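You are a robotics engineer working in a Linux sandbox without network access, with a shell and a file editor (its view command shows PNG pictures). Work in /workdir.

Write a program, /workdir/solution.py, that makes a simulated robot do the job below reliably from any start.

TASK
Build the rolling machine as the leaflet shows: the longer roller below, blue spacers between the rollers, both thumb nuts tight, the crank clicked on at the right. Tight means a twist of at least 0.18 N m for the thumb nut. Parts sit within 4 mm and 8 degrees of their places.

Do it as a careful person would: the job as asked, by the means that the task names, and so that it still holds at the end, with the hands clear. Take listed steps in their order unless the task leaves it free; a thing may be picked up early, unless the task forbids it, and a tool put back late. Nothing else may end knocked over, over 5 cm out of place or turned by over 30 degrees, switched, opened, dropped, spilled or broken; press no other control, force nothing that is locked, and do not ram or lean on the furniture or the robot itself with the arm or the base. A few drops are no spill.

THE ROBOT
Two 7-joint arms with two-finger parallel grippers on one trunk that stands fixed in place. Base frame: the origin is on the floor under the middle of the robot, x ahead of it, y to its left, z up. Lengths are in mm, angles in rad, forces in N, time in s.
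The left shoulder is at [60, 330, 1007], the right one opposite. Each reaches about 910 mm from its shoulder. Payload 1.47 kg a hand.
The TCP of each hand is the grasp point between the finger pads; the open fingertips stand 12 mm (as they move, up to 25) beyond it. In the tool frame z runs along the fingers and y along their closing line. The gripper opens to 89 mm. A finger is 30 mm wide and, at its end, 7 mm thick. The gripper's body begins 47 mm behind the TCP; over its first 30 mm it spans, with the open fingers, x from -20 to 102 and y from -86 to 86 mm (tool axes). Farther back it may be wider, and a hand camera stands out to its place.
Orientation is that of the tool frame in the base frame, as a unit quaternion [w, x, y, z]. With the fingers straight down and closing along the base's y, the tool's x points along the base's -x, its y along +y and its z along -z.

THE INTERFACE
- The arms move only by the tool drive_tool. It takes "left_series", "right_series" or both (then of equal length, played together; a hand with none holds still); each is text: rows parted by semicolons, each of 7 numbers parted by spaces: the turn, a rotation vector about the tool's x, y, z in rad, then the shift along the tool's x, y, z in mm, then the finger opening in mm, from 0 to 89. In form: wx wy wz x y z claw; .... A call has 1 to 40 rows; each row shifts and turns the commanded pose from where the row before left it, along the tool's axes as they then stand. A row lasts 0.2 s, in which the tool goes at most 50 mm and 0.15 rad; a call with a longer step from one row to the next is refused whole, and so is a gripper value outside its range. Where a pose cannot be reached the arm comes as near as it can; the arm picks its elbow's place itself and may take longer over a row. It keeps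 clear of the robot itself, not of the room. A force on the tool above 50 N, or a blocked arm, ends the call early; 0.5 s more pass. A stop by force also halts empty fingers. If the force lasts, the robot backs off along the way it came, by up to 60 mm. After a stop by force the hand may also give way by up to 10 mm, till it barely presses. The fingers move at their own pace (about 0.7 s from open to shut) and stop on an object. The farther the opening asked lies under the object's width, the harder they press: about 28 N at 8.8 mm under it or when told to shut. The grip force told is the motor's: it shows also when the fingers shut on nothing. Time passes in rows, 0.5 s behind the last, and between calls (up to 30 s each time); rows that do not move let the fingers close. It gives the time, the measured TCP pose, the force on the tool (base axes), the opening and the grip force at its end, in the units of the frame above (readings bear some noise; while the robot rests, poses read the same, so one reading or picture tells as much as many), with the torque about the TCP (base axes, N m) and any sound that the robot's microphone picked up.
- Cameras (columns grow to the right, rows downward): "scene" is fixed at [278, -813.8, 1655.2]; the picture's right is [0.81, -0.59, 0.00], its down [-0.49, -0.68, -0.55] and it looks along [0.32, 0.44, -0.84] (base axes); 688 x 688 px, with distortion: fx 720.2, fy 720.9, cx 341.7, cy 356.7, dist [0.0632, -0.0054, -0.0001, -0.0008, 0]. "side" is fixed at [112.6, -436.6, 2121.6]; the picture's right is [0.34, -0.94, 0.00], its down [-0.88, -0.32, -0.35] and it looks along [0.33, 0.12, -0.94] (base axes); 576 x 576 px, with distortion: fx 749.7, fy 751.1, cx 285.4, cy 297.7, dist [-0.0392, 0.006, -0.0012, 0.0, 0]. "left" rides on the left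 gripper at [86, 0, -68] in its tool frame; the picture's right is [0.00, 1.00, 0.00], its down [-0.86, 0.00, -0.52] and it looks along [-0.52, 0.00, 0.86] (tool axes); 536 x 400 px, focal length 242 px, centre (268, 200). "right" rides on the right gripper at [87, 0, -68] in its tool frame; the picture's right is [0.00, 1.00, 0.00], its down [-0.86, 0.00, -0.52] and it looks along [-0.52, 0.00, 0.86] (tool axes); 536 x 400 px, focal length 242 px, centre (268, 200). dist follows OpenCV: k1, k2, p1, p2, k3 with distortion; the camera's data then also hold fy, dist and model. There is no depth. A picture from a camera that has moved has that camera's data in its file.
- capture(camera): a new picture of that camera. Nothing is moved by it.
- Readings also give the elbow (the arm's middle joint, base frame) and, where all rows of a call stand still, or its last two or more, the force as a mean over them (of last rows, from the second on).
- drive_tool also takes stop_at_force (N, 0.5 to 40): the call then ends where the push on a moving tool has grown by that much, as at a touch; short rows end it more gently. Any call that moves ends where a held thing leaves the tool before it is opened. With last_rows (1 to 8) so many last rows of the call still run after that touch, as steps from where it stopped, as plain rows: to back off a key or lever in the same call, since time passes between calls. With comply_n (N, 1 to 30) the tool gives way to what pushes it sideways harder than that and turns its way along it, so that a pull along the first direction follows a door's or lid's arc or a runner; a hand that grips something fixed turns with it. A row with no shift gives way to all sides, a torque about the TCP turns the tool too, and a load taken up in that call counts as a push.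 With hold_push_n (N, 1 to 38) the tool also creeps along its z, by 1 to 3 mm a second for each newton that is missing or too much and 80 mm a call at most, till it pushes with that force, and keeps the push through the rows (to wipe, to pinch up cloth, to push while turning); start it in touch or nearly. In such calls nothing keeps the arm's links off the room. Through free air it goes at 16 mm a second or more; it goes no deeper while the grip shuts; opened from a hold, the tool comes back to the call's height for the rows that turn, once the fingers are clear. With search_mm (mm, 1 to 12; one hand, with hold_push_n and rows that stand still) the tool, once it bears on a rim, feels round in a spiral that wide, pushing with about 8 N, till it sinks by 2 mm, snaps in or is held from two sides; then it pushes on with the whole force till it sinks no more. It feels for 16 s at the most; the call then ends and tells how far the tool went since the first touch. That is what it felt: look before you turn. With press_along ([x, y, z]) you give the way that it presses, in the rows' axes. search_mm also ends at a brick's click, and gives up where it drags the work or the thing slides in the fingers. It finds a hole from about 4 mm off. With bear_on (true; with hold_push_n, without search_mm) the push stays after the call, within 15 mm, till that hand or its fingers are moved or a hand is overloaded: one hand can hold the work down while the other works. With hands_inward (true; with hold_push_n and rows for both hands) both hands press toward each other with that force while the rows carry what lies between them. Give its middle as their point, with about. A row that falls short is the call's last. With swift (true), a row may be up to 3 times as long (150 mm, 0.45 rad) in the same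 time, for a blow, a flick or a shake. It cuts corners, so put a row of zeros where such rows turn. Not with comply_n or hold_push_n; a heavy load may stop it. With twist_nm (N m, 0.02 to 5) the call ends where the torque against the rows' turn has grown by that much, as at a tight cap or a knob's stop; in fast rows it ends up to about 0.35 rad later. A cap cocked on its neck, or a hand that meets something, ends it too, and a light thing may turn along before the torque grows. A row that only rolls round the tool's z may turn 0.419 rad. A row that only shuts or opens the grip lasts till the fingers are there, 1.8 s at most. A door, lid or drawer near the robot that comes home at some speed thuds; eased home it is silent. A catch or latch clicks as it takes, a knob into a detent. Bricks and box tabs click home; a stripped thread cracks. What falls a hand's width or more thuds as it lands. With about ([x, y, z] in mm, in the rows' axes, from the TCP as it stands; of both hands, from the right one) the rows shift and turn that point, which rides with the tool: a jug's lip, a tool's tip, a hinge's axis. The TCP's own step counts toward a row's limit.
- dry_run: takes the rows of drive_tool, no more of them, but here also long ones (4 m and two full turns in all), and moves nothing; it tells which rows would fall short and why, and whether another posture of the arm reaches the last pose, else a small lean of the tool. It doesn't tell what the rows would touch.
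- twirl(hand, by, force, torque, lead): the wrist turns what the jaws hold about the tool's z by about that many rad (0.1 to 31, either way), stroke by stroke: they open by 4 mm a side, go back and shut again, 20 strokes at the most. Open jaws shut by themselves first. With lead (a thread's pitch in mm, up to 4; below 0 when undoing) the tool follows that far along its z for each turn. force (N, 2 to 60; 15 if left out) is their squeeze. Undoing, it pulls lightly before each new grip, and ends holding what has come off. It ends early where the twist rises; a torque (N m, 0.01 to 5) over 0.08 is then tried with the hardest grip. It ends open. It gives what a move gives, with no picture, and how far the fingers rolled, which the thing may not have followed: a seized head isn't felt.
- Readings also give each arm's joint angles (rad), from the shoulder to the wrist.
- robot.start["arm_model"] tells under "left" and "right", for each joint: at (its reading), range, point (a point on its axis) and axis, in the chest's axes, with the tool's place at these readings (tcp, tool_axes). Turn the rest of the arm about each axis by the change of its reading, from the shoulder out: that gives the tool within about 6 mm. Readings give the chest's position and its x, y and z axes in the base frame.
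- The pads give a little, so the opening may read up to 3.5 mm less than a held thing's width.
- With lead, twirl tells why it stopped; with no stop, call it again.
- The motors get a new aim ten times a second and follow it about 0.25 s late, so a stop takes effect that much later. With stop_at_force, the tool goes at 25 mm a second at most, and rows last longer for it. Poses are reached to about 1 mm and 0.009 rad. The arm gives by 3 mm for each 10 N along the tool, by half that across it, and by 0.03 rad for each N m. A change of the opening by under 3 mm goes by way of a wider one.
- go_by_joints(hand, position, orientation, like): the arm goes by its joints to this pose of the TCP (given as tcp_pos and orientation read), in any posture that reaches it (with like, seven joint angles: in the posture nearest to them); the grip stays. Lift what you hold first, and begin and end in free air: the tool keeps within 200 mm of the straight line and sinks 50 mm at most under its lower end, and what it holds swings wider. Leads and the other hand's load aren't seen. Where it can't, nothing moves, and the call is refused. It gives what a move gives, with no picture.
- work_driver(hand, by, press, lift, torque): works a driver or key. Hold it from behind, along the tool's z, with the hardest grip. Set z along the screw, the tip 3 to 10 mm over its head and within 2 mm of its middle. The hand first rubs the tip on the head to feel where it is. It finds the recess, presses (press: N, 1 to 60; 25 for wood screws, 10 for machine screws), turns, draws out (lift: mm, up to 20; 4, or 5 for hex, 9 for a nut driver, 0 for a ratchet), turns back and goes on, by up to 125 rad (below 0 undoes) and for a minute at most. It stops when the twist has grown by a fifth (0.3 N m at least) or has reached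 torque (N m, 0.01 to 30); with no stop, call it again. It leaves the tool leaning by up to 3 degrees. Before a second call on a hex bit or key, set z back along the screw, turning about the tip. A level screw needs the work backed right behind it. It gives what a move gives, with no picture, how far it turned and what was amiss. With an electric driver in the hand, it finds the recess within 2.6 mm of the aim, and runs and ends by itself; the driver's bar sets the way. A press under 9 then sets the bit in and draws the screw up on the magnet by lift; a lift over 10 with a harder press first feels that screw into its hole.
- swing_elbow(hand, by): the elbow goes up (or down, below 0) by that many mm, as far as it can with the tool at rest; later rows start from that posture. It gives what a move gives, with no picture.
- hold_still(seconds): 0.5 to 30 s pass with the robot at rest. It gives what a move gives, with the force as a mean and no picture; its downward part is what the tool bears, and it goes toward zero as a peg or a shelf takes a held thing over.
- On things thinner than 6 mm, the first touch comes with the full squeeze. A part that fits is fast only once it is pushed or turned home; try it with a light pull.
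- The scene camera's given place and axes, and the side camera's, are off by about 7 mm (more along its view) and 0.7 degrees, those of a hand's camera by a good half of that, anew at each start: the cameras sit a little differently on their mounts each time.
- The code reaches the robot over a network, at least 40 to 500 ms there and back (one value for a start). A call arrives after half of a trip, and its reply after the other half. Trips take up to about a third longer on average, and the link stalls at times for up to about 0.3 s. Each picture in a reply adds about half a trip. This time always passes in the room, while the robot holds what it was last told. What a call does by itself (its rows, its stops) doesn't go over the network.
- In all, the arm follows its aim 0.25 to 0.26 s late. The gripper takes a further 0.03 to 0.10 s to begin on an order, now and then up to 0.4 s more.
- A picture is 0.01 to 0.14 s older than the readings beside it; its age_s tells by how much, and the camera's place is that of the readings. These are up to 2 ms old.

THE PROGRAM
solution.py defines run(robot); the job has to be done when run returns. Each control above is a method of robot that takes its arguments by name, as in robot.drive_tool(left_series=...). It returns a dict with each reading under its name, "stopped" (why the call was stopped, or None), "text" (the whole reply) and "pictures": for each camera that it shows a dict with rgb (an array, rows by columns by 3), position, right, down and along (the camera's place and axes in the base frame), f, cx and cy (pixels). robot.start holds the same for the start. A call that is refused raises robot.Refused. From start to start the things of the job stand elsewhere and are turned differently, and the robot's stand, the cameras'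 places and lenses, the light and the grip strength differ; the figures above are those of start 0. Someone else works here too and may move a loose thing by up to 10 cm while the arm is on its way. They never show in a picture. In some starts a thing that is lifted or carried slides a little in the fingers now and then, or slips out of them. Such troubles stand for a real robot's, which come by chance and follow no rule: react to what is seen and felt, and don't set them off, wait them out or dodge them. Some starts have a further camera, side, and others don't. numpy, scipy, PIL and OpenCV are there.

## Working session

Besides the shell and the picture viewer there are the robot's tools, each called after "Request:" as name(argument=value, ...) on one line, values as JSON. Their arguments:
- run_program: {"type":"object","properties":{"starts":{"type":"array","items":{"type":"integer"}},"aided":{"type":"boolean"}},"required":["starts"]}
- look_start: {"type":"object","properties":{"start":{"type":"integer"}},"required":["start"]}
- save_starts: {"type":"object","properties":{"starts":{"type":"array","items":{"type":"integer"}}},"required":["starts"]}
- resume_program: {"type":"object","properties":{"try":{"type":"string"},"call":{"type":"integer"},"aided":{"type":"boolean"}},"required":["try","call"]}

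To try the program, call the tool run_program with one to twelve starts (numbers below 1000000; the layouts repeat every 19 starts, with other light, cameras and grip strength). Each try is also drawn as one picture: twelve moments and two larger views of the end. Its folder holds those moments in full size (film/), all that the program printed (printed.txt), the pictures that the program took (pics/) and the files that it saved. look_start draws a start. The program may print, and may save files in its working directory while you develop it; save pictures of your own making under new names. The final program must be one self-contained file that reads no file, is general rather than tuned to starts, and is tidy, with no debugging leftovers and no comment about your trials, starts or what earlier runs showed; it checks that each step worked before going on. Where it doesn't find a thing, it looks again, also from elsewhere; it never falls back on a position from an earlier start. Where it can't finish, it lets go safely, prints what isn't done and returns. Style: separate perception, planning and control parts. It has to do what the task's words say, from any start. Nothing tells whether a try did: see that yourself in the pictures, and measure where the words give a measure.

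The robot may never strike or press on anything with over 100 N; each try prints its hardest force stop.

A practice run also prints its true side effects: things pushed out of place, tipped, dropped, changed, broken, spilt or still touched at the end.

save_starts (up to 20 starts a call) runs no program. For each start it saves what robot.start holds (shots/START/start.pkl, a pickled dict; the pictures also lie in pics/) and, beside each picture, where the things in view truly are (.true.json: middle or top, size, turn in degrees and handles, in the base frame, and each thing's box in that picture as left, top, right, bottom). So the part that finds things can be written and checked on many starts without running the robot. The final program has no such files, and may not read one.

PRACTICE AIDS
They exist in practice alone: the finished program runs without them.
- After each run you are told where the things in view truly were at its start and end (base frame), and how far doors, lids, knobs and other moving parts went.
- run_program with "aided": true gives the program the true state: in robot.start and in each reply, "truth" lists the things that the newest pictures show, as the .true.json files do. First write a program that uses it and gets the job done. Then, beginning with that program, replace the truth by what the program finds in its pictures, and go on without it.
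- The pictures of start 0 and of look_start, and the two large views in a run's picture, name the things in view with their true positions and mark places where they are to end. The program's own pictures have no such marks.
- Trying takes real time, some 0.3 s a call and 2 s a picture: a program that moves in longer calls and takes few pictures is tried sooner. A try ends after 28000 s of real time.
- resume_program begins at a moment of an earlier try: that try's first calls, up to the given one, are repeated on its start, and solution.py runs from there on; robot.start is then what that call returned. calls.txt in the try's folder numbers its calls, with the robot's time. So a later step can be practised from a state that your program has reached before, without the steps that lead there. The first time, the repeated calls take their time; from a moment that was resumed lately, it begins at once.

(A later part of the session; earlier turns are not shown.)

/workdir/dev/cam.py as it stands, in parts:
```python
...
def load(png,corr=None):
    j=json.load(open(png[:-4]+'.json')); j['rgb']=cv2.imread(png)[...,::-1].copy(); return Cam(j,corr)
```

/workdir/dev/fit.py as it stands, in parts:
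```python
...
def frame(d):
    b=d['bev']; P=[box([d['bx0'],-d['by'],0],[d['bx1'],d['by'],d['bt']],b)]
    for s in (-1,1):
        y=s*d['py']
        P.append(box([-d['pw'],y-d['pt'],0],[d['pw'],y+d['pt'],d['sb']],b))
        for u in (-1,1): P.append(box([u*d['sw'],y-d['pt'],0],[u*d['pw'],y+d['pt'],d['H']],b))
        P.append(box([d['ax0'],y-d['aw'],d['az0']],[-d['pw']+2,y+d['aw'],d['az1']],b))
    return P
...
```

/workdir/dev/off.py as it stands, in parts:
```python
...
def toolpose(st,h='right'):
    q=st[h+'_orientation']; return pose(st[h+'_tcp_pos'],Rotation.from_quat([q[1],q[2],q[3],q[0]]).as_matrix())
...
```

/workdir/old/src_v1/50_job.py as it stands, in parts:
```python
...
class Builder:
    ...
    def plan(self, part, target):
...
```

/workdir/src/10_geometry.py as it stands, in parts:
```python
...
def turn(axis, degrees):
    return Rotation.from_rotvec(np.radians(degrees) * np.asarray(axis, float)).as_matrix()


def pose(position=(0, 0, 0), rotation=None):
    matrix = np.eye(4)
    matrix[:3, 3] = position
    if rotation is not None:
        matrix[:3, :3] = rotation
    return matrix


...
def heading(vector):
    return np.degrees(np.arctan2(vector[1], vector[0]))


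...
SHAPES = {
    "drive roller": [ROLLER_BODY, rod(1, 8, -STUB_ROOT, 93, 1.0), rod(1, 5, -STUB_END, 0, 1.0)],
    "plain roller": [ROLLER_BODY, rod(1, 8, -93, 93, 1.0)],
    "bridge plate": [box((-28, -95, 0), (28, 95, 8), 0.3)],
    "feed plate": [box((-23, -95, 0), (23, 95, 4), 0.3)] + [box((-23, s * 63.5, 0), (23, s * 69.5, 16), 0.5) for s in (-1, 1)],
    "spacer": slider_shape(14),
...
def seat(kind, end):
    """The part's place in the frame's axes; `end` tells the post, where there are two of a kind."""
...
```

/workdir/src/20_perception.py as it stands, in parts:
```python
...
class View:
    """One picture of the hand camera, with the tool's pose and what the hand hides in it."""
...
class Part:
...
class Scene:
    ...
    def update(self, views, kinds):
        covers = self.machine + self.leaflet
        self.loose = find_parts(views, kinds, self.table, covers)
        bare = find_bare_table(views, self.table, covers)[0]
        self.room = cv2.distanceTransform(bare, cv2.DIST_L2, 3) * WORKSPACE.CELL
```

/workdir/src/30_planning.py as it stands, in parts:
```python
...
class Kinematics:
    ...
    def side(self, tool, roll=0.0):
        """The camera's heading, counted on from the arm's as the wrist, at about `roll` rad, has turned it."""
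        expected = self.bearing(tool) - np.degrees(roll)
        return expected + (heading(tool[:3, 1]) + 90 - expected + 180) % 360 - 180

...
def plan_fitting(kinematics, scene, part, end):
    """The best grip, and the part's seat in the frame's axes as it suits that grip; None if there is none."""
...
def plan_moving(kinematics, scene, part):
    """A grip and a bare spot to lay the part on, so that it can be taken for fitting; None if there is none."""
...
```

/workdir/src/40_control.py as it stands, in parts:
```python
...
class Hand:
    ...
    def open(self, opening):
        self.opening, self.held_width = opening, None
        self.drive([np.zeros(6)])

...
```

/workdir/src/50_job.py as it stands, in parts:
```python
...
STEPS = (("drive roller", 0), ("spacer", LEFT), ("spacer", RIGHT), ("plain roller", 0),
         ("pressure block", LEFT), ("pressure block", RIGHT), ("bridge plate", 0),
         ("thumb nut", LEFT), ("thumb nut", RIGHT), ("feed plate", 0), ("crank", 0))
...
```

Request:
run_program(starts=[0,1,2,3,4,5,6,7,8,9,10,11], aided=true)

```text
start 0: the program ran to its end; ended at 77 s after 29 calls; force stops 0; side effects: none; picture: runs/009_start0/film.png
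truly, at the start (base frame, mm): drive roller middle [466.0, -67.0, 762.0], turned 168.0 degrees; plain roller middle [537.0, -72.0, 762.0], turned 168.0 degrees; bridge plate middle [614.0, -89.0, 764.0], turned -102.0 degrees; feed plate middle [707.0, -109.0, 768.0], turned -102.0 degrees; gap spacer middle [472.0, -472.0, 747.0], turned -122.0 degrees; pressure block middle [677.0, -565.0, 749.0], turned 69.0 degrees; gap spacer middle [533.0, -530.0, 747.0], turned -67.0 degrees; pressure block middle [588.0, -504.0, 749.0], turned 180.0 degrees; crank middle [770.0, -568.0, 761.0], turned 136.0 degrees; thumb nut middle [428.0, -659.0, 747.0], turned -89.0 degrees; thumb nut middle [554.0, -575.0, 747.0], turned -61.0 degrees; parts rack middle [597.0, -85.0, 750.0], turned -102.0 degrees; roof spot middle [410.0, 155.0, 746.0], turned -90.0 degrees; chimney middle [555.0, 148.0, 771.0], turned -90.0 degrees; roof spot middle [470.0, 155.0, 746.0], turned -90.0 degrees
truly, at the end (base frame, mm): drive roller middle [466.0, -67.0, 762.0], turned 168.0 degrees; plain roller middle [537.0, -72.0, 762.0], turned 168.0 degrees; bridge plate middle [614.0, -89.0, 764.0], turned -102.0 degrees; feed plate middle [707.0, -109.0, 768.0], turned -102.0 degrees; gap spacer middle [472.0, -472.0, 747.0], turned -122.0 degrees; pressure block middle [677.0, -565.0, 749.0], turned 69.0 degrees; gap spacer middle [533.0, -530.0, 747.0], turned -67.0 degrees; pressure block middle [588.0, -504.0, 749.0], turned 180.0 degrees; crank middle [770.0, -568.0, 761.0], turned 136.0 degrees; thumb nut middle [428.0, -659.0, 747.0], turned -89.0 degrees; thumb nut middle [554.0, -575.0, 747.0], turned -61.0 degrees; parts rack middle [597.0, -85.0, 750.0], turned -102.0 degrees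; roof spot middle [410.0, 275.0, 746.0], turned -90.0 degrees; roof spot middle [410.0, 215.0, 746.0], turned -90.0 degrees; leaflet middle [920.0, -185.0, 873.0], turned -91.0 degrees; roof spot middle [470.0, 275.0, 746.0], turned -90.0 degrees

start 1: the program ran to its end; ended at 85 s after 29 calls; force stops 0; side effects: none; picture: runs/009_start1/film.png
truly, at the start (base frame, mm): drive roller middle [503.0, -32.0, 762.0], turned 171.0 degrees; plain roller middle [573.0, -34.0, 762.0], turned 171.0 degrees; bridge plate middle [651.0, -47.0, 764.0], turned -99.0 degrees; feed plate middle [745.0, -62.0, 768.0], turned -99.0 degrees; gap spacer middle [462.0, -512.0, 747.0], turned -121.0 degrees; pressure block middle [526.0, -431.0, 749.0], turned 23.0 degrees; gap spacer middle [407.0, -522.0, 747.0], turned -120.0 degrees; pressure block middle [765.0, -356.0, 749.0], turned -143.0 degrees; crank middle [614.0, -555.0, 761.0], turned 139.0 degrees; thumb nut middle [539.0, -478.0, 747.0], turned -73.0 degrees; thumb nut middle [538.0, -602.0, 747.0], turned -175.0 degrees; roof spot middle [410.0, 155.0, 746.0], turned -90.0 degrees; chimney middle [555.0, 148.0, 771.0], turned -90.0 degrees; roof spot middle [470.0, 155.0, 746.0], turned -90.0 degrees; parts rack middle [634.0, -44.0, 750.0], turned -99.0 degrees; window panel middle [565.0, 179.0, 767.0], turned -90.0 degrees
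truly, at the end (base frame, mm): drive roller middle [503.0, -32.0, 762.0], turned 171.0 degrees; plain roller middle [573.0, -34.0, 762.0], turned 171.0 degrees; bridge plate middle [651.0, -47.0, 764.0], turned -99.0 degrees; feed plate middle [745.0, -62.0, 768.0], turned -99.0 degrees; gap spacer middle [462.0, -512.0, 747.0], turned -121.0 degrees; pressure block middle [526.0, -431.0, 749.0], turned 23.0 degrees; gap spacer middle [407.0, -522.0, 747.0], turned -120.0 degrees; pressure block middle [765.0, -356.0, 749.0], turned -143.0 degrees; crank middle [614.0, -555.0, 761.0], turned 139.0 degrees; thumb nut middle [539.0, -478.0, 747.0], turned -73.0 degrees; thumb nut middle [538.0, -602.0, 747.0], turned -175.0 degrees; leaflet middle [907.0, -402.0, 873.0], turned -87.0 degrees; roof spot middle [410.0, 275.0, 746.0], turned -90.0 degrees; roof spot middle [410.0, 215.0, 746.0], turned -90.0 degrees; roof spot middle [470.0, 275.0, 746.0], turned -90.0 degrees; roof spot middle [470.0, 215.0, 746.0], turned -90.0 degrees

start 2: the program ran to its end; ended at 89 s after 33 calls; force stops 0; side effects: none; picture: runs/009_start2/film.png
truly, at the start (base frame, mm): drive roller middle [329.0, -52.0, 762.0], turned -167.0 degrees; plain roller middle [395.0, -27.0, 762.0], turned -167.0 degrees; bridge plate middle [472.0, -10.0, 764.0], turned -77.0 degrees; feed plate middle [565.0, 12.0, 768.0], turned -77.0 degrees; gap spacer middle [382.0, -332.0, 747.0], turned -106.0 degrees; pressure block middle [330.0, -258.0, 749.0], turned 68.0 degrees; gap spacer middle [457.0, -400.0, 747.0], turned 37.0 degrees; pressure block middle [383.0, -433.0, 749.0], turned -23.0 degrees; crank middle [521.0, -412.0, 761.0], turned -73.0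 degrees; thumb nut middle [313.0, -571.0, 747.0], turned 119.0 degrees; thumb nut middle [454.0, -496.0, 747.0], turned -94.0 degrees; parts rack middle [455.0, -14.0, 750.0], turned -77.0 degrees; chimney middle [455.0, 198.0, 771.0], turned -90.0 degrees; roof spot middle [370.0, 205.0, 746.0], turned -90.0 degrees; window panel middle [465.0, 229.0, 767.0], turned -90.0 degrees; roof spot middle [310.0, 205.0, 746.0], turned -90.0 degrees
truly, at the end (base frame, mm): drive roller middle [329.0, -52.0, 762.0], turned -167.0 degrees; plain roller middle [395.0, -27.0, 762.0], turned -167.0 degrees; bridge plate middle [472.0, -10.0, 764.0], turned -77.0 degrees; feed plate middle [565.0, 12.0, 768.0], turned -77.0 degrees; gap spacer middle [382.0, -332.0, 747.0], turned -106.0 degrees; pressure block middle [330.0, -258.0, 749.0], turned 68.0 degrees; gap spacer middle [457.0, -400.0, 747.0], turned 37.0 degrees; pressure block middle [383.0, -433.0, 749.0], turned -23.0 degrees; crank middle [521.0, -412.0, 761.0], turned -73.0 degrees; thumb nut middle [313.0, -571.0, 747.0], turned 119.0 degrees; thumb nut middle [454.0, -496.0, 747.0], turned -94.0 degrees; leaflet middle [808.0, -278.0, 873.0], turned -95.0 degrees; door panel middle [465.0, 329.0, 776.0], turned -90.0 degrees; roof spot middle [310.0, 325.0, 746.0], turned -90.0 degrees; roof spot middle [310.0, 265.0, 746.0], turned -90.0 degrees; roof spot middle [370.0, 325.0, 746.0], turned -90.0 degrees

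start 3: the program ran to its end; ended at 85 s after 33 calls; force stops 0; side effects: none; picture: runs/009_start3/film.png
truly, at the start (base frame, mm): drive roller middle [436.0, -70.0, 762.0], turned -164.0 degrees; plain roller middle [500.0, -42.0, 762.0], turned -164.0 degrees; bridge plate middle [576.0, -20.0, 764.0], turned -74.0 degrees; feed plate middle [668.0, 6.0, 768.0], turned -74.0 degrees; gap spacer middle [406.0, -420.0, 747.0], turned 63.0 degrees; pressure block middle [552.0, -453.0, 749.0], turned -47.0 degrees; gap spacer middle [343.0, -515.0, 747.0], turned -124.0 degrees; pressure block middle [548.0, -535.0, 749.0], turned 131.0 degrees; crank middle [692.0, -443.0, 761.0], turned -120.0 degrees; thumb nut middle [472.0, -496.0, 747.0], turned -95.0 degrees; thumb nut middle [460.0, -544.0, 747.0], turned -101.0 degrees; parts rack middle [560.0, -25.0, 750.0], turned -74.0 degrees; chimney middle [505.0, 148.0, 771.0], turned -90.0 degrees; roof spot middle [360.0, 155.0, 746.0], turned -90.0 degrees; roof spot middle [420.0, 155.0, 746.0], turned -90.0 degrees; window panel middle [515.0, 179.0, 767.0], turned -90.0 degrees
truly, at the end (base frame, mm): drive roller middle [436.0, -70.0, 762.0], turned -164.0 degrees; plain roller middle [500.0, -42.0, 762.0], turned -164.0 degrees; bridge plate middle [576.0, -20.0, 764.0], turned -74.0 degrees; feed plate middle [668.0, 6.0, 768.0], turned -74.0 degrees; gap spacer middle [406.0, -420.0, 747.0], turned 63.0 degrees; pressure block middle [552.0, -453.0, 749.0], turned -47.0 degrees; gap spacer middle [343.0, -515.0, 747.0], turned -124.0 degrees; pressure block middle [548.0, -535.0, 749.0], turned 131.0 degrees; crank middle [692.0, -443.0, 761.0], turned -120.0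 degrees; thumb nut middle [472.0, -496.0, 747.0], turned -95.0 degrees; thumb nut middle [460.0, -544.0, 747.0], turned -101.0 degrees; leaflet middle [863.0, -287.0, 873.0], turned -92.0 degrees; roof spot middle [360.0, 275.0, 746.0], turned -90.0 degrees; roof spot middle [360.0, 215.0, 746.0], turned -90.0 degrees; roof spot middle [420.0, 275.0, 746.0], turned -90.0 degrees; door panel middle [515.0, 279.0, 776.0], turned -90.0 degrees

start 4: the program ran to its end; ended at 78 s after 29 calls; force stops 0; side effects: none; picture: runs/009_start4/film.png
truly, at the start (base frame, mm): drive roller middle [533.0, 8.0, 762.0], turned -179.0 degrees; plain roller middle [603.0, 19.0, 762.0], turned -179.0 degrees; bridge plate middle [682.0, 21.0, 764.0], turned -89.0 degrees; feed plate middle [777.0, 23.0, 768.0], turned -89.0 degrees; gap spacer middle [493.0, -349.0, 747.0], turned -40.0 degrees; pressure block middle [682.0, -521.0, 749.0], turned 132.0 degrees; gap spacer middle [517.0, -495.0, 747.0], turned -107.0 degrees; pressure block middle [608.0, -530.0, 749.0], turned 0.0 degrees; crank middle [780.0, -467.0, 761.0], turned -97.0 degrees; thumb nut middle [591.0, -592.0, 747.0], turned -77.0 degrees; thumb nut middle [607.0, -443.0, 747.0], turned -97.0 degrees; chimney middle [605.0, 198.0, 771.0], turned -90.0 degrees; roof spot middle [460.0, 205.0, 746.0], turned -90.0 degrees; parts rack middle [664.0, 21.0, 750.0], turned -89.0 degrees; roof spot middle [520.0, 205.0, 746.0], turned -90.0 degrees; window panel middle [615.0, 229.0, 767.0], turned -90.0 degrees
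truly, at the end (base frame, mm): drive roller middle [533.0, 8.0, 762.0], turned -179.0 degrees; plain roller middle [603.0, 19.0, 762.0], turned -179.0 degrees; bridge plate middle [682.0, 21.0, 764.0], turned -89.0 degrees; feed plate middle [777.0, 23.0, 768.0], turned -89.0 degrees; gap spacer middle [493.0, -349.0, 747.0], turned -40.0 degrees; pressure block middle [682.0, -521.0, 749.0], turned 132.0 degrees; gap spacer middle [517.0, -495.0, 747.0], turned -107.0 degrees; pressure block middle [608.0, -530.0, 749.0], turned 0.0 degrees; crank middle [780.0, -467.0, 761.0], turned -97.0 degrees; thumb nut middle [591.0, -592.0, 747.0], turned -77.0 degrees; thumb nut middle [607.0, -443.0, 747.0], turned -97.0 degrees; leaflet middle [913.0, -311.0, 873.0], turned -90.0 degrees; roof spot middle [460.0, 325.0, 746.0], turned -90.0 degrees; roof spot middle [460.0, 265.0, 746.0], turned -90.0 degrees; roof spot middle [460.0, 205.0, 746.0], turned -90.0 degrees; roof spot middle [520.0, 325.0, 746.0], turned -90.0 degrees

start 5: the program ran to its end; ended at 87 s after 29 calls; force stops 0; side effects: none; picture: runs/009_start5/film.png
truly, at the start (base frame, mm): drive roller middle [487.0, -126.0, 762.0], turned -163.0 degrees; plain roller middle [551.0, -96.0, 762.0], turned -163.0 degrees; bridge plate middle [627.0, -73.0, 764.0], turned -73.0 degrees; feed plate middle [718.0, -45.0, 768.0], turned -73.0 degrees; gap spacer middle [388.0, -456.0, 747.0], turned -88.0 degrees; pressure block middle [759.0, -375.0, 749.0], turned 61.0 degrees; gap spacer middle [512.0, -520.0, 747.0], turned 120.0 degrees; pressure block middle [515.0, -562.0, 749.0], turned -91.0 degrees; crank middle [664.0, -508.0, 761.0], turned -117.0 degrees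; thumb nut middle [406.0, -625.0, 747.0], turned -98.0 degrees; thumb nut middle [486.0, -622.0, 747.0], turned -75.0 degrees
truly, at the end (base frame, mm): drive roller middle [487.0, -126.0, 762.0], turned -163.0 degrees; plain roller middle [551.0, -96.0, 762.0], turned -163.0 degrees; bridge plate middle [627.0, -73.0, 764.0], turned -73.0 degrees; feed plate middle [718.0, -45.0, 768.0], turned -73.0 degrees; gap spacer middle [388.0, -456.0, 747.0], turned -88.0 degrees; pressure block middle [759.0, -375.0, 749.0], turned 61.0 degrees; gap spacer middle [512.0, -520.0, 747.0], turned 120.0 degrees; pressure block middle [515.0, -562.0, 749.0], turned -91.0 degrees; crank middle [664.0, -508.0, 761.0], turned -117.0 degrees; thumb nut middle [406.0, -625.0, 747.0], turned -98.0 degrees; thumb nut middle [486.0, -622.0, 747.0], turned -75.0 degrees; leaflet middle [915.0, -311.0, 873.0], turned -89.0 degrees; roof spot middle [410.0, 275.0, 746.0], turned -90.0 degrees; parts rack middle [610.0, -78.0, 750.0], turned -73.0 degrees; roof spot middle [410.0, 215.0, 746.0], turned -90.0 degrees; roof spot middle [470.0, 275.0, 746.0], turned -90.0 degrees

start 6: the program ran to its end; ended at 87 s after 29 calls; force stops 0; side effects: none; picture: runs/009_start6/film.png
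truly, at the start (base frame, mm): drive roller middle [444.0, -39.0, 762.0], turned -174.0 degrees; plain roller middle [512.0, -22.0, 762.0], turned -174.0 degrees; bridge plate middle [591.0, -14.0, 764.0], turned -84.0 degrees; feed plate middle [685.0, -4.0, 768.0], turned -84.0 degrees; gap spacer middle [352.0, -393.0, 747.0], turned -92.0 degrees; pressure block middle [430.0, -242.0, 749.0], turned -75.0 degrees; gap spacer middle [443.0, -498.0, 747.0], turned -91.0 degrees; pressure block middle [359.0, -300.0, 749.0], turned 159.0 degrees; crank middle [620.0, -522.0, 761.0], turned -119.0 degrees; thumb nut middle [422.0, -426.0, 747.0], turned -118.0 degrees; thumb nut middle [497.0, -521.0, 747.0], turned -120.0 degrees
truly, at the end (base frame, mm): drive roller middle [444.0, -39.0, 762.0], turned -174.0 degrees; plain roller middle [512.0, -22.0, 762.0], turned -174.0 degrees; bridge plate middle [591.0, -14.0, 764.0], turned -84.0 degrees; feed plate middle [685.0, -4.0, 768.0], turned -84.0 degrees; gap spacer middle [352.0, -393.0, 747.0], turned -92.0 degrees; pressure block middle [430.0, -242.0, 749.0], turned -75.0 degrees; gap spacer middle [443.0, -498.0, 747.0], turned -91.0 degrees; pressure block middle [359.0, -300.0, 749.0], turned 159.0 degrees; crank middle [620.0, -522.0, 761.0], turned -119.0 degrees; thumb nut middle [422.0, -426.0, 747.0], turned -118.0 degrees; thumb nut middle [497.0, -521.0, 747.0], turned -120.0 degrees; leaflet middle [866.0, -344.0, 873.0], turned -90.0 degrees; roof spot middle [360.0, 325.0, 746.0], turned -90.0 degrees; roof spot middle [360.0, 265.0, 746.0], turned -90.0 degrees; roof spot middle [420.0, 325.0, 746.0], turned -90.0 degrees; roof spot middle [420.0, 265.0, 746.0], turned -90.0 degrees

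start 7: the program ran to its end; ended at 79 s after 29 calls; force stops 0; side effects: none; picture: runs/009_start7/film.png
truly, at the start (base frame, mm): drive roller middle [427.0, 15.0, 762.0], turned 164.0 degrees; plain roller middle [497.0, 5.0, 762.0], turned 164.0 degrees; bridge plate middle [573.0, -16.0, 764.0], turned -106.0 degrees; feed plate middle [664.0, -41.0, 768.0], turned -106.0 degrees; gap spacer middle [458.0, -388.0, 747.0], turned -127.0 degrees; pressure block middle [671.0, -408.0, 749.0], turned 71.0 degrees; gap spacer middle [354.0, -466.0, 747.0], turned 26.0 degrees; pressure block middle [538.0, -468.0, 749.0], turned 120.0 degrees; crank middle [600.0, -540.0, 761.0], turned -114.0 degrees; thumb nut middle [339.0, -554.0, 747.0], turned -68.0 degrees; thumb nut middle [514.0, -418.0, 747.0], turned -114.0 degrees; parts rack middle [556.0, -11.0, 750.0], turned -106.0 degrees; chimney middle [505.0, 198.0, 771.0], turned -90.0 degrees
truly, at the end (base frame, mm): drive roller middle [427.0, 15.0, 762.0], turned 164.0 degrees; plain roller middle [497.0, 5.0, 762.0], turned 164.0 degrees; bridge plate middle [573.0, -16.0, 764.0], turned -106.0 degrees; feed plate middle [664.0, -41.0, 768.0], turned -106.0 degrees; gap spacer middle [458.0, -388.0, 747.0], turned -127.0 degrees; pressure block middle [671.0, -408.0, 749.0], turned 71.0 degrees; gap spacer middle [354.0, -466.0, 747.0], turned 26.0 degrees; pressure block middle [538.0, -468.0, 749.0], turned 120.0 degrees; crank middle [600.0, -540.0, 761.0], turned -114.0 degrees; thumb nut middle [339.0, -554.0, 747.0], turned -68.0 degrees; thumb nut middle [514.0, -418.0, 747.0], turned -114.0 degrees; leaflet middle [881.0, -200.0, 873.0], turned -91.0 degrees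; roof spot middle [360.0, 325.0, 746.0], turned -90.0 degrees; roof spot middle [360.0, 265.0, 746.0], turned -90.0 degrees; roof spot middle [420.0, 325.0, 746.0], turned -90.0 degrees; roof spot middle [420.0, 265.0, 746.0], turned -90.0 degrees

start 8: the program ran to its end; ended at 82 s after 29 calls; force stops 0; side effects: none; picture: runs/009_start8/film.png
truly, at the start (base frame, mm): drive roller middle [424.0, -29.0, 762.0], turned -176.0 degrees; plain roller middle [493.0, -14.0, 762.0], turned -176.0 degrees; bridge plate middle [572.0, -8.0, 764.0], turned -86.0 degrees; feed plate middle [667.0, 0.0, 768.0], turned -86.0 degrees; gap spacer middle [364.0, -414.0, 747.0], turned -92.0 degrees; pressure block middle [324.0, -454.0, 749.0], turned -120.0 degrees; gap spacer middle [465.0, -521.0, 747.0], turned -126.0 degrees; pressure block middle [550.0, -536.0, 749.0], turned -67.0 degrees; crank middle [640.0, -520.0, 761.0], turned -100.0 degrees; thumb nut middle [375.0, -527.0, 747.0], turned -70.0 degrees; thumb nut middle [567.0, -441.0, 747.0], turned -90.0 degrees; parts rack middle [554.0, -9.0, 750.0], turned -86.0 degrees; chimney middle [505.0, 198.0, 771.0], turned -90.0 degrees; roof spot middle [360.0, 205.0, 746.0], turned -90.0 degrees; roof spot middle [420.0, 205.0, 746.0], turned -90.0 degrees
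truly, at the end (base frame, mm): drive roller middle [424.0, -29.0, 762.0], turned -176.0 degrees; plain roller middle [493.0, -14.0, 762.0], turned -176.0 degrees; bridge plate middle [572.0, -8.0, 764.0], turned -86.0 degrees; feed plate middle [667.0, 0.0, 768.0], turned -86.0 degrees; gap spacer middle [364.0, -414.0, 747.0], turned -92.0 degrees; pressure block middle [324.0, -454.0, 749.0], turned -120.0 degrees; gap spacer middle [465.0, -521.0, 747.0], turned -126.0 degrees; pressure block middle [550.0, -536.0, 749.0], turned -67.0 degrees; crank middle [640.0, -520.0, 761.0], turned -100.0 degrees; thumb nut middle [375.0, -527.0, 747.0], turned -70.0 degrees; thumb nut middle [567.0, -441.0, 747.0], turned -90.0 degrees; leaflet middle [860.0, -271.0, 873.0], turned -86.0 degrees; roof spot middle [360.0, 325.0, 746.0], turned -90.0 degrees; roof spot middle [360.0, 265.0, 746.0], turned -90.0 degrees; roof spot middle [420.0, 325.0, 746.0], turned -90.0 degrees; roof spot middle [420.0, 265.0, 746.0], turned -90.0 degrees

start 9: the program ran to its end; ended at 76 s after 29 calls; force stops 0; side effects: none; picture: runs/009_start9/film.png
truly, at the start (base frame, mm): drive roller middle [390.0, 3.0, 762.0], turned -175.0 degrees; plain roller middle [459.0, 18.0, 762.0], turned -175.0 degrees; bridge plate middle [538.0, 25.0, 764.0], turned -85.0 degrees; feed plate middle [633.0, 32.0, 768.0], turned -85.0 degrees; gap spacer middle [342.0, -376.0, 747.0], turned -87.0 degrees; pressure block middle [404.0, -379.0, 749.0], turned 173.0 degrees; gap spacer middle [393.0, -421.0, 747.0], turned -76.0 degrees; pressure block middle [404.0, -154.0, 749.0], turned -112.0 degrees; crank middle [561.0, -448.0, 761.0], turned -112.0 degrees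; thumb nut middle [421.0, -472.0, 747.0], turned -78.0 degrees; thumb nut middle [455.0, -568.0, 747.0], turned -3.0 degrees; parts rack middle [521.0, 23.0, 750.0], turned -85.0 degrees; chimney middle [505.0, 198.0, 771.0], turned -90.0 degrees
truly, at the end (base frame, mm): drive roller middle [390.0, 3.0, 762.0], turned -175.0 degrees; plain roller middle [459.0, 18.0, 762.0], turned -175.0 degrees; bridge plate middle [538.0, 25.0, 764.0], turned -85.0 degrees; feed plate middle [633.0, 32.0, 768.0], turned -85.0 degrees; gap spacer middle [342.0, -376.0, 747.0], turned -87.0 degrees; pressure block middle [404.0, -379.0, 749.0], turned 173.0 degrees; gap spacer middle [393.0, -421.0, 747.0], turned -76.0 degrees; pressure block middle [404.0, -154.0, 749.0], turned -112.0 degrees; crank middle [561.0, -448.0, 761.0], turned -112.0 degrees; thumb nut middle [421.0, -472.0, 747.0], turned -78.0 degrees; thumb nut middle [455.0, -568.0, 747.0], turned -3.0 degrees; leaflet middle [824.0, -343.0, 873.0], turned -90.0 degrees; roof spot middle [360.0, 325.0, 746.0], turned -90.0 degrees; roof spot middle [360.0, 265.0, 746.0], turned -90.0 degrees; roof spot middle [420.0, 325.0, 746.0], turned -90.0 degrees; roof spot middle [420.0, 265.0, 746.0], turned -90.0 degrees

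start 10: the program ran to its end; ended at 93 s after 33 calls; force stops 0; side effects: none; picture: runs/009_start10/film.png
truly, at the start (base frame, mm): drive roller middle [363.0, -144.0, 762.0], turned -172.0 degrees; plain roller middle [431.0, -124.0, 762.0], turned -172.0 degrees; bridge plate middle [509.0, -113.0, 764.0], turned -82.0 degrees; feed plate middle [603.0, -100.0, 768.0], turned -82.0 degrees; gap spacer middle [383.0, -487.0, 747.0], turned -63.0 degrees; pressure block middle [351.0, -300.0, 749.0], turned -158.0 degrees; gap spacer middle [465.0, -652.0, 747.0], turned -112.0 degrees; pressure block middle [422.0, -287.0, 749.0], turned -71.0 degrees; crank middle [734.0, -583.0, 761.0], turned -16.0 degrees; thumb nut middle [469.0, -597.0, 747.0], turned -87.0 degrees; thumb nut middle [479.0, -529.0, 747.0], turned -94.0 degrees; parts rack middle [492.0, -116.0, 750.0], turned -82.0 degrees; chimney middle [505.0, 98.0, 771.0], turned -90.0 degrees; roof spot middle [420.0, 105.0, 746.0], turned -90.0 degrees; window panel middle [515.0, 129.0, 767.0], turned -90.0 degrees; picket fence middle [585.0, 116.0, 772.0], turned -90.0 degrees
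truly, at the end (base frame, mm): drive roller middle [363.0, -144.0, 762.0], turned -172.0 degrees; plain roller middle [431.0, -124.0, 762.0], turned -172.0 degrees; bridge plate middle [509.0, -113.0, 764.0], turned -82.0 degrees; feed plate middle [603.0, -100.0, 768.0], turned -82.0 degrees; gap spacer middle [383.0, -487.0, 747.0], turned -63.0 degrees; pressure block middle [351.0, -300.0, 749.0], turned -158.0 degrees; gap spacer middle [465.0, -652.0, 747.0], turned -112.0 degrees; pressure block middle [422.0, -287.0, 749.0], turned -71.0 degrees; crank middle [734.0, -583.0, 761.0], turned -16.0 degrees; thumb nut middle [469.0, -597.0, 747.0], turned -87.0 degrees; thumb nut middle [479.0, -529.0, 747.0], turned -94.0 degrees; leaflet middle [820.0, -245.0, 873.0], turned -96.0 degrees; roof spot middle [360.0, 225.0, 746.0], turned -90.0 degrees; roof spot middle [420.0, 225.0, 746.0], turned -90.0 degrees; door panel middle [515.0, 229.0, 776.0], turned -90.0 degrees; roof spot middle [360.0, 165.0, 746.0], turned -90.0 degrees

start 11: the program ran to its end; ended at 88 s after 33 calls; force stops 0; side effects: none; picture: runs/009_start11/film.png
truly, at the start (base frame, mm): drive roller middle [371.0, -117.0, 762.0], turned -171.0 degrees; plain roller middle [439.0, -97.0, 762.0], turned -171.0 degrees; bridge plate middle [517.0, -84.0, 764.0], turned -81.0 degrees; feed plate middle [611.0, -70.0, 768.0], turned -81.0 degrees; gap spacer middle [402.0, -410.0, 747.0], turned -54.0 degrees; pressure block middle [573.0, -463.0, 749.0], turned -115.0 degrees; gap spacer middle [307.0, -444.0, 747.0], turned -114.0 degrees; pressure block middle [291.0, -239.0, 749.0], turned -175.0 degrees; crank middle [512.0, -523.0, 761.0],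 turned -83.0 degrees; thumb nut middle [383.0, -515.0, 747.0], turned -41.0 degrees; thumb nut middle [510.0, -630.0, 747.0], turned 153.0 degrees; parts rack middle [500.0, -87.0, 750.0], turned -81.0 degrees; chimney middle [455.0, 148.0, 771.0], turned -90.0 degrees; roof spot middle [370.0, 155.0, 746.0], turned -90.0 degrees; window panel middle [465.0, 179.0, 767.0], turned -90.0 degrees; roof spot middle [310.0, 155.0, 746.0], turned -90.0 degrees
truly, at the end (base frame, mm): drive roller middle [371.0, -117.0, 762.0], turned -171.0 degrees; plain roller middle [439.0, -97.0, 762.0], turned -171.0 degrees; bridge plate middle [517.0, -84.0, 764.0], turned -81.0 degrees; feed plate middle [611.0, -70.0, 768.0], turned -81.0 degrees; gap spacer middle [402.0, -410.0, 747.0], turned -54.0 degrees; pressure block middle [573.0, -463.0, 749.0], turned -115.0 degrees; gap spacer middle [307.0, -444.0, 747.0], turned -114.0 degrees; pressure block middle [291.0, -239.0, 749.0], turned -175.0 degrees; crank middle [512.0, -523.0, 761.0], turned -83.0 degrees; thumb nut middle [383.0, -515.0, 747.0], turned -41.0 degrees; thumb nut middle [510.0, -630.0, 747.0], turned 153.0 degrees; leaflet middle [810.0, -264.0, 873.0], turned -95.0 degrees; door panel middle [465.0, 279.0, 776.0], turned -90.0 degrees; roof spot middle [310.0, 275.0, 746.0], turned -90.0 degrees; roof spot middle [370.0, 275.0, 746.0], turned -90.0 degrees; parts rack middle [500.0, -87.0, 750.0], turned -81.0 degrees
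```

```bash
cd /workdir && cat dev/t6.py && grep -h "go_by_joints\|REFUSED" runs/009_start*/log.txt | cut -c1-200 | awk 'NR<=30' | grep -v "#2 " ; sed -n '14,32p' runs/009_start2/log.txt | cut -c1-220
```

```text
exec(open('/workdir/dev/off.py').read())
cal=pickle.load(open('dev/cal.pkl','rb'))
def tp(t):
    n={'gap spacer':'spacer'}.get(t['name'],t['name']); c=np.array(t['centre'])
    if n=='crank': a=np.radians(t['yaw']); return n,pose(c-21*np.array([np.cos(a),np.sin(a),1]),turn(Z,t['yaw']))
    if 'roller' in n: R=turn(Z,t['yaw']+180); return n,pose(c+(R[:,1]*9.5 if 'drive' in n else 0),R)
    return n,pose(c-[0,0,t['size'][2]/2],turn(Z,t['yaw']+90))
if __name__=='__main__':
  ims=[]
  for s in cal:
    lens=Lens(cal[s][0],cal[s][1]); V,S=views(f'runs/005_start{s}/shots.pkl',lens); F=cal[s][2]
    cov=placed(FRAME+STUDS,F); t0=time.time()
    L=find_leaflet(V,F); print(s,'leaflet',L[0],L[3])
    T={(t['name'],tuple(t['centre'])):t for sh in S for t in sh['truth']}
    out=[]; sets=[([L],[])]
    for t in T.values():
        n,P=tp(t)
        if n not in SHAPES: continue
        f=fit_outline(V,SHAPES[n],MATERIALS[n],P,(5,5,5,0,0,0 if 'nut' in n else 10),4,cov)
        d=inverse(P)@f.pose
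        out.append('%s %.2f %s %.1f'%(n[:7],f.support,d[:3,3].round(1),heading(d[:,0]))); sets.append((placed(SHAPES[n],f.pose),[]))
    print('    ',' | '.join(out),round(time.time()-t0,1))
    if len(ims)<6: ims+= [draw(V[0],sets,1.2),draw(V[2],sets,1.2)]
  grid(ims,3)
      #27 go_by_joints 1  t 55.10 (460.00 -450.00 1070.20) F (0.40 0.40 -0.80) M (-0.01 0.01 0.01) w 88.80 0.00 q [ 0.5 -0.7 -0.6  2.4 -0.4  0.9  0. ]  
      #15 go_by_joints 1  t 29.30 (409.90 -400.00 1074.10) F (-0.30 -0.10 -0.30) M (0.02 -0.03 0.04) w 88.90 0.00 q [ 0.1 -0.4  0.   2.2 -0.4  1.4  1.7]  
      #15 go_by_joints 1  t 29.30 (412.50 -352.30 1058.30) F (-0.80 0.30 0.60) M (0.01 -0.05 -0.01) w 89.10 0.20 q [ 0.2 -0.4  0.   2.2 -0.4  1.4  1.9]  
      #19 go_by_joints 1  t 32.40 (457.50 -401.80 1068.40) F (-0.80 -0.40 0.50) M (0.03 0.00 0.00) w 88.70 0.00 q [ 0.  -0.4 -0.3  2.2  0.1  1.1  2.4]  
      #14 drive_tool 5  t 27.30 (411.70 -353.50 1059.00) F (-0.40 -0.80 -0.20) M (0.02 -0.02 -0.06) w 89.10 0.00 q [-0.8 -0.7  0.8  2.2  0.   1.3  1.4]  
      #15 go_by_joints 1  t 29.30 (412.50 -352.30 1058.30) F (-0.80 0.30 0.60) M (0.01 -0.05 -0.01) w 89.10 0.20 q [ 0.2 -0.4  0.   2.2 -0.4  1.4  1.9]  
      #16 drive_tool 6  t 32.00 (511.10 -223.90 909.00) F (-0.50 0.10 0.20) M (0.02 0.01 0.01) w 89.10 0.10 q [ 0.3  0.2  0.1  2.  -0.5  1.2  2.2]  
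      #17 SHOT 5
      #18 drive_tool 6  t 34.80 (513.10 -320.30 924.50) F (-0.30 0.70 0.00) M (0.01 0.03 -0.03) w 89.10 0.10 q [-0.   0.  -0.1  2.2  0.3  1.   1.3]  
      #19 SHOT 6
      #20 drive_tool 8  t 37.30 (468.90 -271.70 924.30) F (-0.30 -0.20 -0.70) M (0.01 0.02 0.00) w 89.10 0.00 q [-0.  -0.3  0.1  2.5  0.2  0.7  2.6]  
      #21 SHOT 7
      #22 drive_tool 10  t 43.00 (451.40 -537.90 951.60) F (-0.50 0.30 0.90) M (0.00 -0.02 0.00) w 89.10 0.20 q [-0.2 -0.2 -0.1  2.3 -0.6  0.9  1.6]  
      #23 SHOT 8
      #24 drive_tool 13  t 46.40 (283.10 -468.40 946.50) F (-0.30 0.20 0.10) M (-0.02 0.00 -0.02) w 89.10 0.10 q [-0.  -1.3 -0.7  2.9 -0.6  1.1 -0.2]  
      #25 SHOT 9
      #26 drive_tool 6  t 48.50 (459.60 -480.90 937.10) F (0.50 0.20 0.10) M (0.01 0.04 -0.02) w 89.10 0.10 q [ 0.4 -0.6 -0.9  2.7 -0.5  0.4 -0.1]  
      #27 SHOT 10
      #28 drive_tool 14  t 52.30 (462.30 -35.60 932.30) F (0.00 -0.30 0.80) M (0.00 0.00 0.03) w 89.10 0.00 q [ 0.6 -0.1  0.1  2.3 -0.5  0.6  1.1]  
      #29 SHOT 11
frame <[ 510.9 -249.   740. ] [0.  0.  0.1]> 0.91 [ -2.1    1.65 -12.26  -0.    -0.    -0.01] ((spacer <[ 382.4 -330.5  740.1] [  0.   0. 164.]> 0.93) (thumb nut <[ 313.8 -570.5  740. ] [0. 0. 0.]> 0.91) (bridge plate <[
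MARK 29
      #30 drive_tool 13  t 82.50 (509.70 -112.70 900.10) F (0.40 -0.50 0.70) M (-0.02 -0.02 0.00) w 89.10 0.20 q [ 0.5  0.2 -0.1  2.   0.   0.9 -1.1]  
```

```bash
cd /workdir && cat >> dev/off.py <<'E'

def note(*a): pass
def show(*a): pass
def back(v):
    if isinstance(v, list): return [back(x) for x in v]
    if isinstance(v, tuple) and len(v) == 3 and isinstance(v[0], str) and v[0] == '@':
        o = object.__new__(globals()[v[1]]); o.__dict__.update({k: back(x) for k, x in v[2].items()}); return o
    return v
def state(run,n=None):
    f=sorted(glob.glob(f'/workdir/runs/{run}/state*.pkl'),key=lambda f:int(f.split('state')[-1][:-4]))
    f=f[-1] if n is None else f'/workdir/runs/{run}/state{n:03d}.pkl'
    return {k:back(v) for k,v in pickle.load(open(f,'rb')).items()}
def shot(run,n,lens):
    s=pickle.load(open(f'/workdir/runs/{run}/shot{n:03d}.pkl','rb'))
    v=View(s['pictures']['right'],toolpose(s['state']),s['state']['right_gripper_width'],lens); v.truth=s['truth']; return v
def tp(t):
    n={'gap spacer':'spacer'}.get(t['name'],t['name']); c=np.array(t['centre'])
    if n=='crank': a=np.radians(t['yaw']); return n,pose(c-21*np.array([np.cos(a),np.sin(a),1]),turn(Z,t['yaw']))
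    if 'roller' in n: R=turn(Z,t['yaw']+180); return n,pose(c+(R[:,1]*9.5 if 'drive' in n else 0),R)
    return n,pose(c-[0,0,t['size'][2]/2],turn(Z,t['yaw']+90))
E
cat > dev/t11.py <<'E'
from off import *
redo='-r' in sys.argv
for run in [a for a in sys.argv[1:] if a[0]!='-']:
    st=state(run); sc=st['scene']; V=[shot(run,n,st['lens']) for n in range(12)]
    if redo: t0=time.time(); sc.update(V[:2]+V[8:12]+V[2:4],SHAPES); print('t',round(time.time()-t0,1))
    T=[tp(t) for t in {(t['name'],tuple(t['centre'])):t for v in V for t in v.truth}.values()]; T=[t for t in T if t[0] in SHAPES]
    out=[]; used=[]
    for n,P in T:
        m=[p for p in sc.loose if p.kind==n and np.linalg.norm(p.pose[:3,3]-P[:3,3])<8]
        out.append(f'{n[:5]} {m[0].support:.2f}' if m else f'MISSED {n} {P[:2,3]}'); used+=m
    print(run,len(T),'frame',sc.frame[:2,3].round(),round(heading(sc.frame[:,0]),1),' '.join(out),'| FALSE',[(p.kind,p.pose[:2,3].round(),round(p.support,2)) for p in sc.loose if p not in used])
    if '-p' in sys.argv:
        kin=st['kinematics']; out=[]; t0=time.time()
        for kind,end in STEPS:
            ps=[p for p in sc.loose if p.kind==kind]
            if not ps: out.append('NONE '+kind); sc.built.append(Part(kind,sc.frame@seat(kind,end))); continue
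            p=ps[0]; plan=plan_fitting(kin,sc,p,end)
            if plan is None:
                mv=plan_moving(kin,sc,p)
                out.append(f'{kind}: MOVE '+('NONE' if mv is None else f'{mv[0].tool[:3,3].round()} c{mv[0].cost:.1f} to {(mv[1][:2,3]-sc.frame[:2,3]).round()} {heading(mv[1][:,0]):.0f}'))
            else:
                t=sc.frame@plan[1]@plan[0].tool
                out.append(f'{kind[:5]} {(kin.side(t)):.0f}'+(f' y{(plan[1]@plan[0].tool)[1,3]:.0f} c{plan[0].cost:.1f}' if 'plate' in kind else ''))
            sc.loose.remove(p); sc.built.append(Part(kind,sc.frame@seat(kind,end)))
        print('    ',' | '.join(out),round(time.time()-t0,1))
E
cd dev && (python3 t11.py -p 009_start{0,1,2,3,4,5} > /tmp/o1 2>&1 & python3 t11.py -p 009_start{6,7,8,9,10,11} > /tmp/o2 2>&1; wait; cat /tmp/o1 /tmp/o2)
```

```text
009_start0 11 frame [ 609. -299.] 0.2 drive 0.60 plain 0.50 bridg 0.80 feed  0.73 space 0.86 press 0.75 space 0.82 press 0.59 crank 0.61 thumb 0.63 thumb 0.56 | FALSE []
     drive 90 | space 0 | space 0 | plain 90 | press 0 | press 0 | bridg 90 y0 c0.0 | thumb 0 | thumb 0 | feed plate: MOVE NONE | crank: MOVE [ 4.  0. 31.] c1.0 to [-119. -290.] -30 46.6
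009_start1 11 frame [ 611. -299.] 0.2 drive 0.59 plain 0.37 bridg 0.86 feed  0.86 space 0.88 press 0.70 space 0.89 press 0.75 crank 0.57 thumb 0.64 thumb 0.79 | FALSE []
     drive 90 | space 0 | space 0 | plain 90 | press 0 | press 0 | bridg 90 y0 c0.0 | thumb 0 | thumb 0 | feed plate: MOVE NONE | crank: MOVE NONE 16.6
009_start2 11 frame [ 511. -249.] 0.1 drive 0.65 plain 0.48 bridg 0.88 feed  0.65 space 0.93 press 0.87 space 0.85 press 0.66 crank 0.60 thumb 0.91 thumb 0.69 | FALSE [('plain roller', array([257.,  65.]), np.float64(0.47))]
     drive 90 | space 0 | space 0 | plain 90 | press 0 | press 0 | bridg 90 y0 c0.0 | thumb 30 | thumb 0 | feed plate: MOVE NONE | crank: MOVE [ 4.  0. 31.] c1.0 to [  30. -250.] -30 66.8
009_start3 11 frame [ 561. -300.] 0.0 drive 0.73 plain 0.47 bridg 0.80 feed  0.89 space 0.89 press 0.64 space 0.92 press 0.76 crank 0.64 thumb 0.71 thumb 0.71 | FALSE []
     drive 90 | space 0 | space 0 | plain 90 | press 0 | pressure block: MOVE [-4.  0. 30.] c1.0 to [  30. -290.] 150 | bridg 90 y0 c0.0 | thumb 0 | thumb 0 | feed plate: MOVE NONE | crank: MOVE [ 0.  0. 28.] c0.0 to [  30. -290.] -30 51.6
009_start4 11 frame [ 660. -249.] -0.2 drive 0.71 plain 0.43 bridg 0.73 feed  0.78 space 0.81 press 0.79 space 0.89 press 0.69 crank 0.68 thumb 0.58 thumb 0.66 | FALSE []
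     drive 90 | space -0 | space -0 | plain 90 | press -0 | press -0 | bridge plate: MOVE NONE | thumb 30 | thumb -0 | feed plate: MOVE NONE | crank: MOVE NONE 15.8
009_start5 11 frame [ 609. -301.] -0.1 drive 0.68 plain 0.49 bridg 0.89 feed  0.88 space 0.87 press 0.84 space 0.86 press 0.79 crank 0.57 thumb 0.79 thumb 0.77 | FALSE [('drive roller', array([346., -70.]), np.float64(0.51))]
     drive 90 | space -0 | space -0 | plain 90 | press -0 | press -0 | bridg 90 y0 c0.0 | thumb -0 | thumb -0 | feed plate: MOVE NONE | crank -90 50.0
009_start6 11 frame [ 560. -251.] -0.0 drive 0.70 plain 0.41 bridg 0.67 feed  0.80 space 0.91 press 0.82 space 0.90 press 0.85 crank 0.64 thumb 0.67 thumb 0.66 | FALSE [('drive roller', array([299., -70.]), np.float64(0.32))]
     drive 90 | space -0 | space -0 | plain 90 | press -0 | press -0 | bridg 90 y0 c0.0 | thumb 30 | thumb -0 | feed plate: MOVE NONE | crank -90 45.0
009_start7 11 frame [ 561. -250.] 0.3 MISSED drive roller [429.62  24.13] plain 0.52 bridg 0.79 feed  0.75 space 0.90 press 0.64 space 0.80 press 0.65 crank 0.58 thumb 0.79 thumb 0.60 | FALSE [('drive roller', array([425.,   7.]), np.float64(0.43))]
     drive -90 | space 0 | space 0 | plain 90 | press 0 | press 0 | bridg 90 y0 c0.0 | thumb 30 | thumb 0 | feed plate: MOVE NONE | crank -90 50.4
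009_start8 11 frame [ 559. -250.] 0.2 drive 0.71 plain 0.50 bridg 0.90 feed  0.80 space 0.85 press 0.81 space 0.78 press 0.73 crank 0.60 thumb 0.66 thumb 0.59 | FALSE []
     drive 90 | space 0 | space 0 | plain 90 | press 0 | press 0 | bridg 90 y0 c0.0 | thumb 30 | thumb 0 | feed plate: MOVE NONE | crank -90 41.2
009_start9 11 frame [ 560. -249.] 0.1 drive 0.56 plain 0.41 bridg 0.89 feed  0.79 space 0.90 press 0.79 space 0.86 press 0.80 crank 0.57 thumb 0.70 thumb 0.76 | FALSE []
     drive 90 | space 0 | space 0 | plain 90 | press 0 | press 0 | bridg 90 y0 c0.0 | thumb 30 | thumb 0 | feed plate: MOVE NONE | crank: MOVE [ 0.  0. 28.] c0.0 to [ -70. -250.] -30 55.6
009_start10 11 frame [ 559. -351.] 0.2 drive 0.64 plain 0.61 bridg 0.89 feed  0.50 space 0.83 press 0.83 space 0.90 press 0.84 crank 0.54 thumb 0.59 thumb 0.61 | FALSE []
     drive -90 | space 0 | space 0 | plain -90 | press 0 | press 0 | bridg -90 y0 c0.0 | thumb 0 | thumb 0 | feed plate: MOVE NONE | crank -90 61.6
009_start11 11 frame [ 510. -299.] 0.2 drive 0.70 plain 0.57 bridg 0.84 feed  0.67 space 0.85 press 0.72 space 0.89 press 0.75 crank 0.60 thumb 0.66 thumb 0.75 | FALSE []
     drive 90 | space 0 | space 0 | plain 90 | press 0 | press 0 | bridg 90 y0 c0.0 | thumb 0 | thumb 0 | feed plate: MOVE NONE | crank: MOVE [ 0.  0. 28.] c0.0 to [ -69. -250.] -30 42.2
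```

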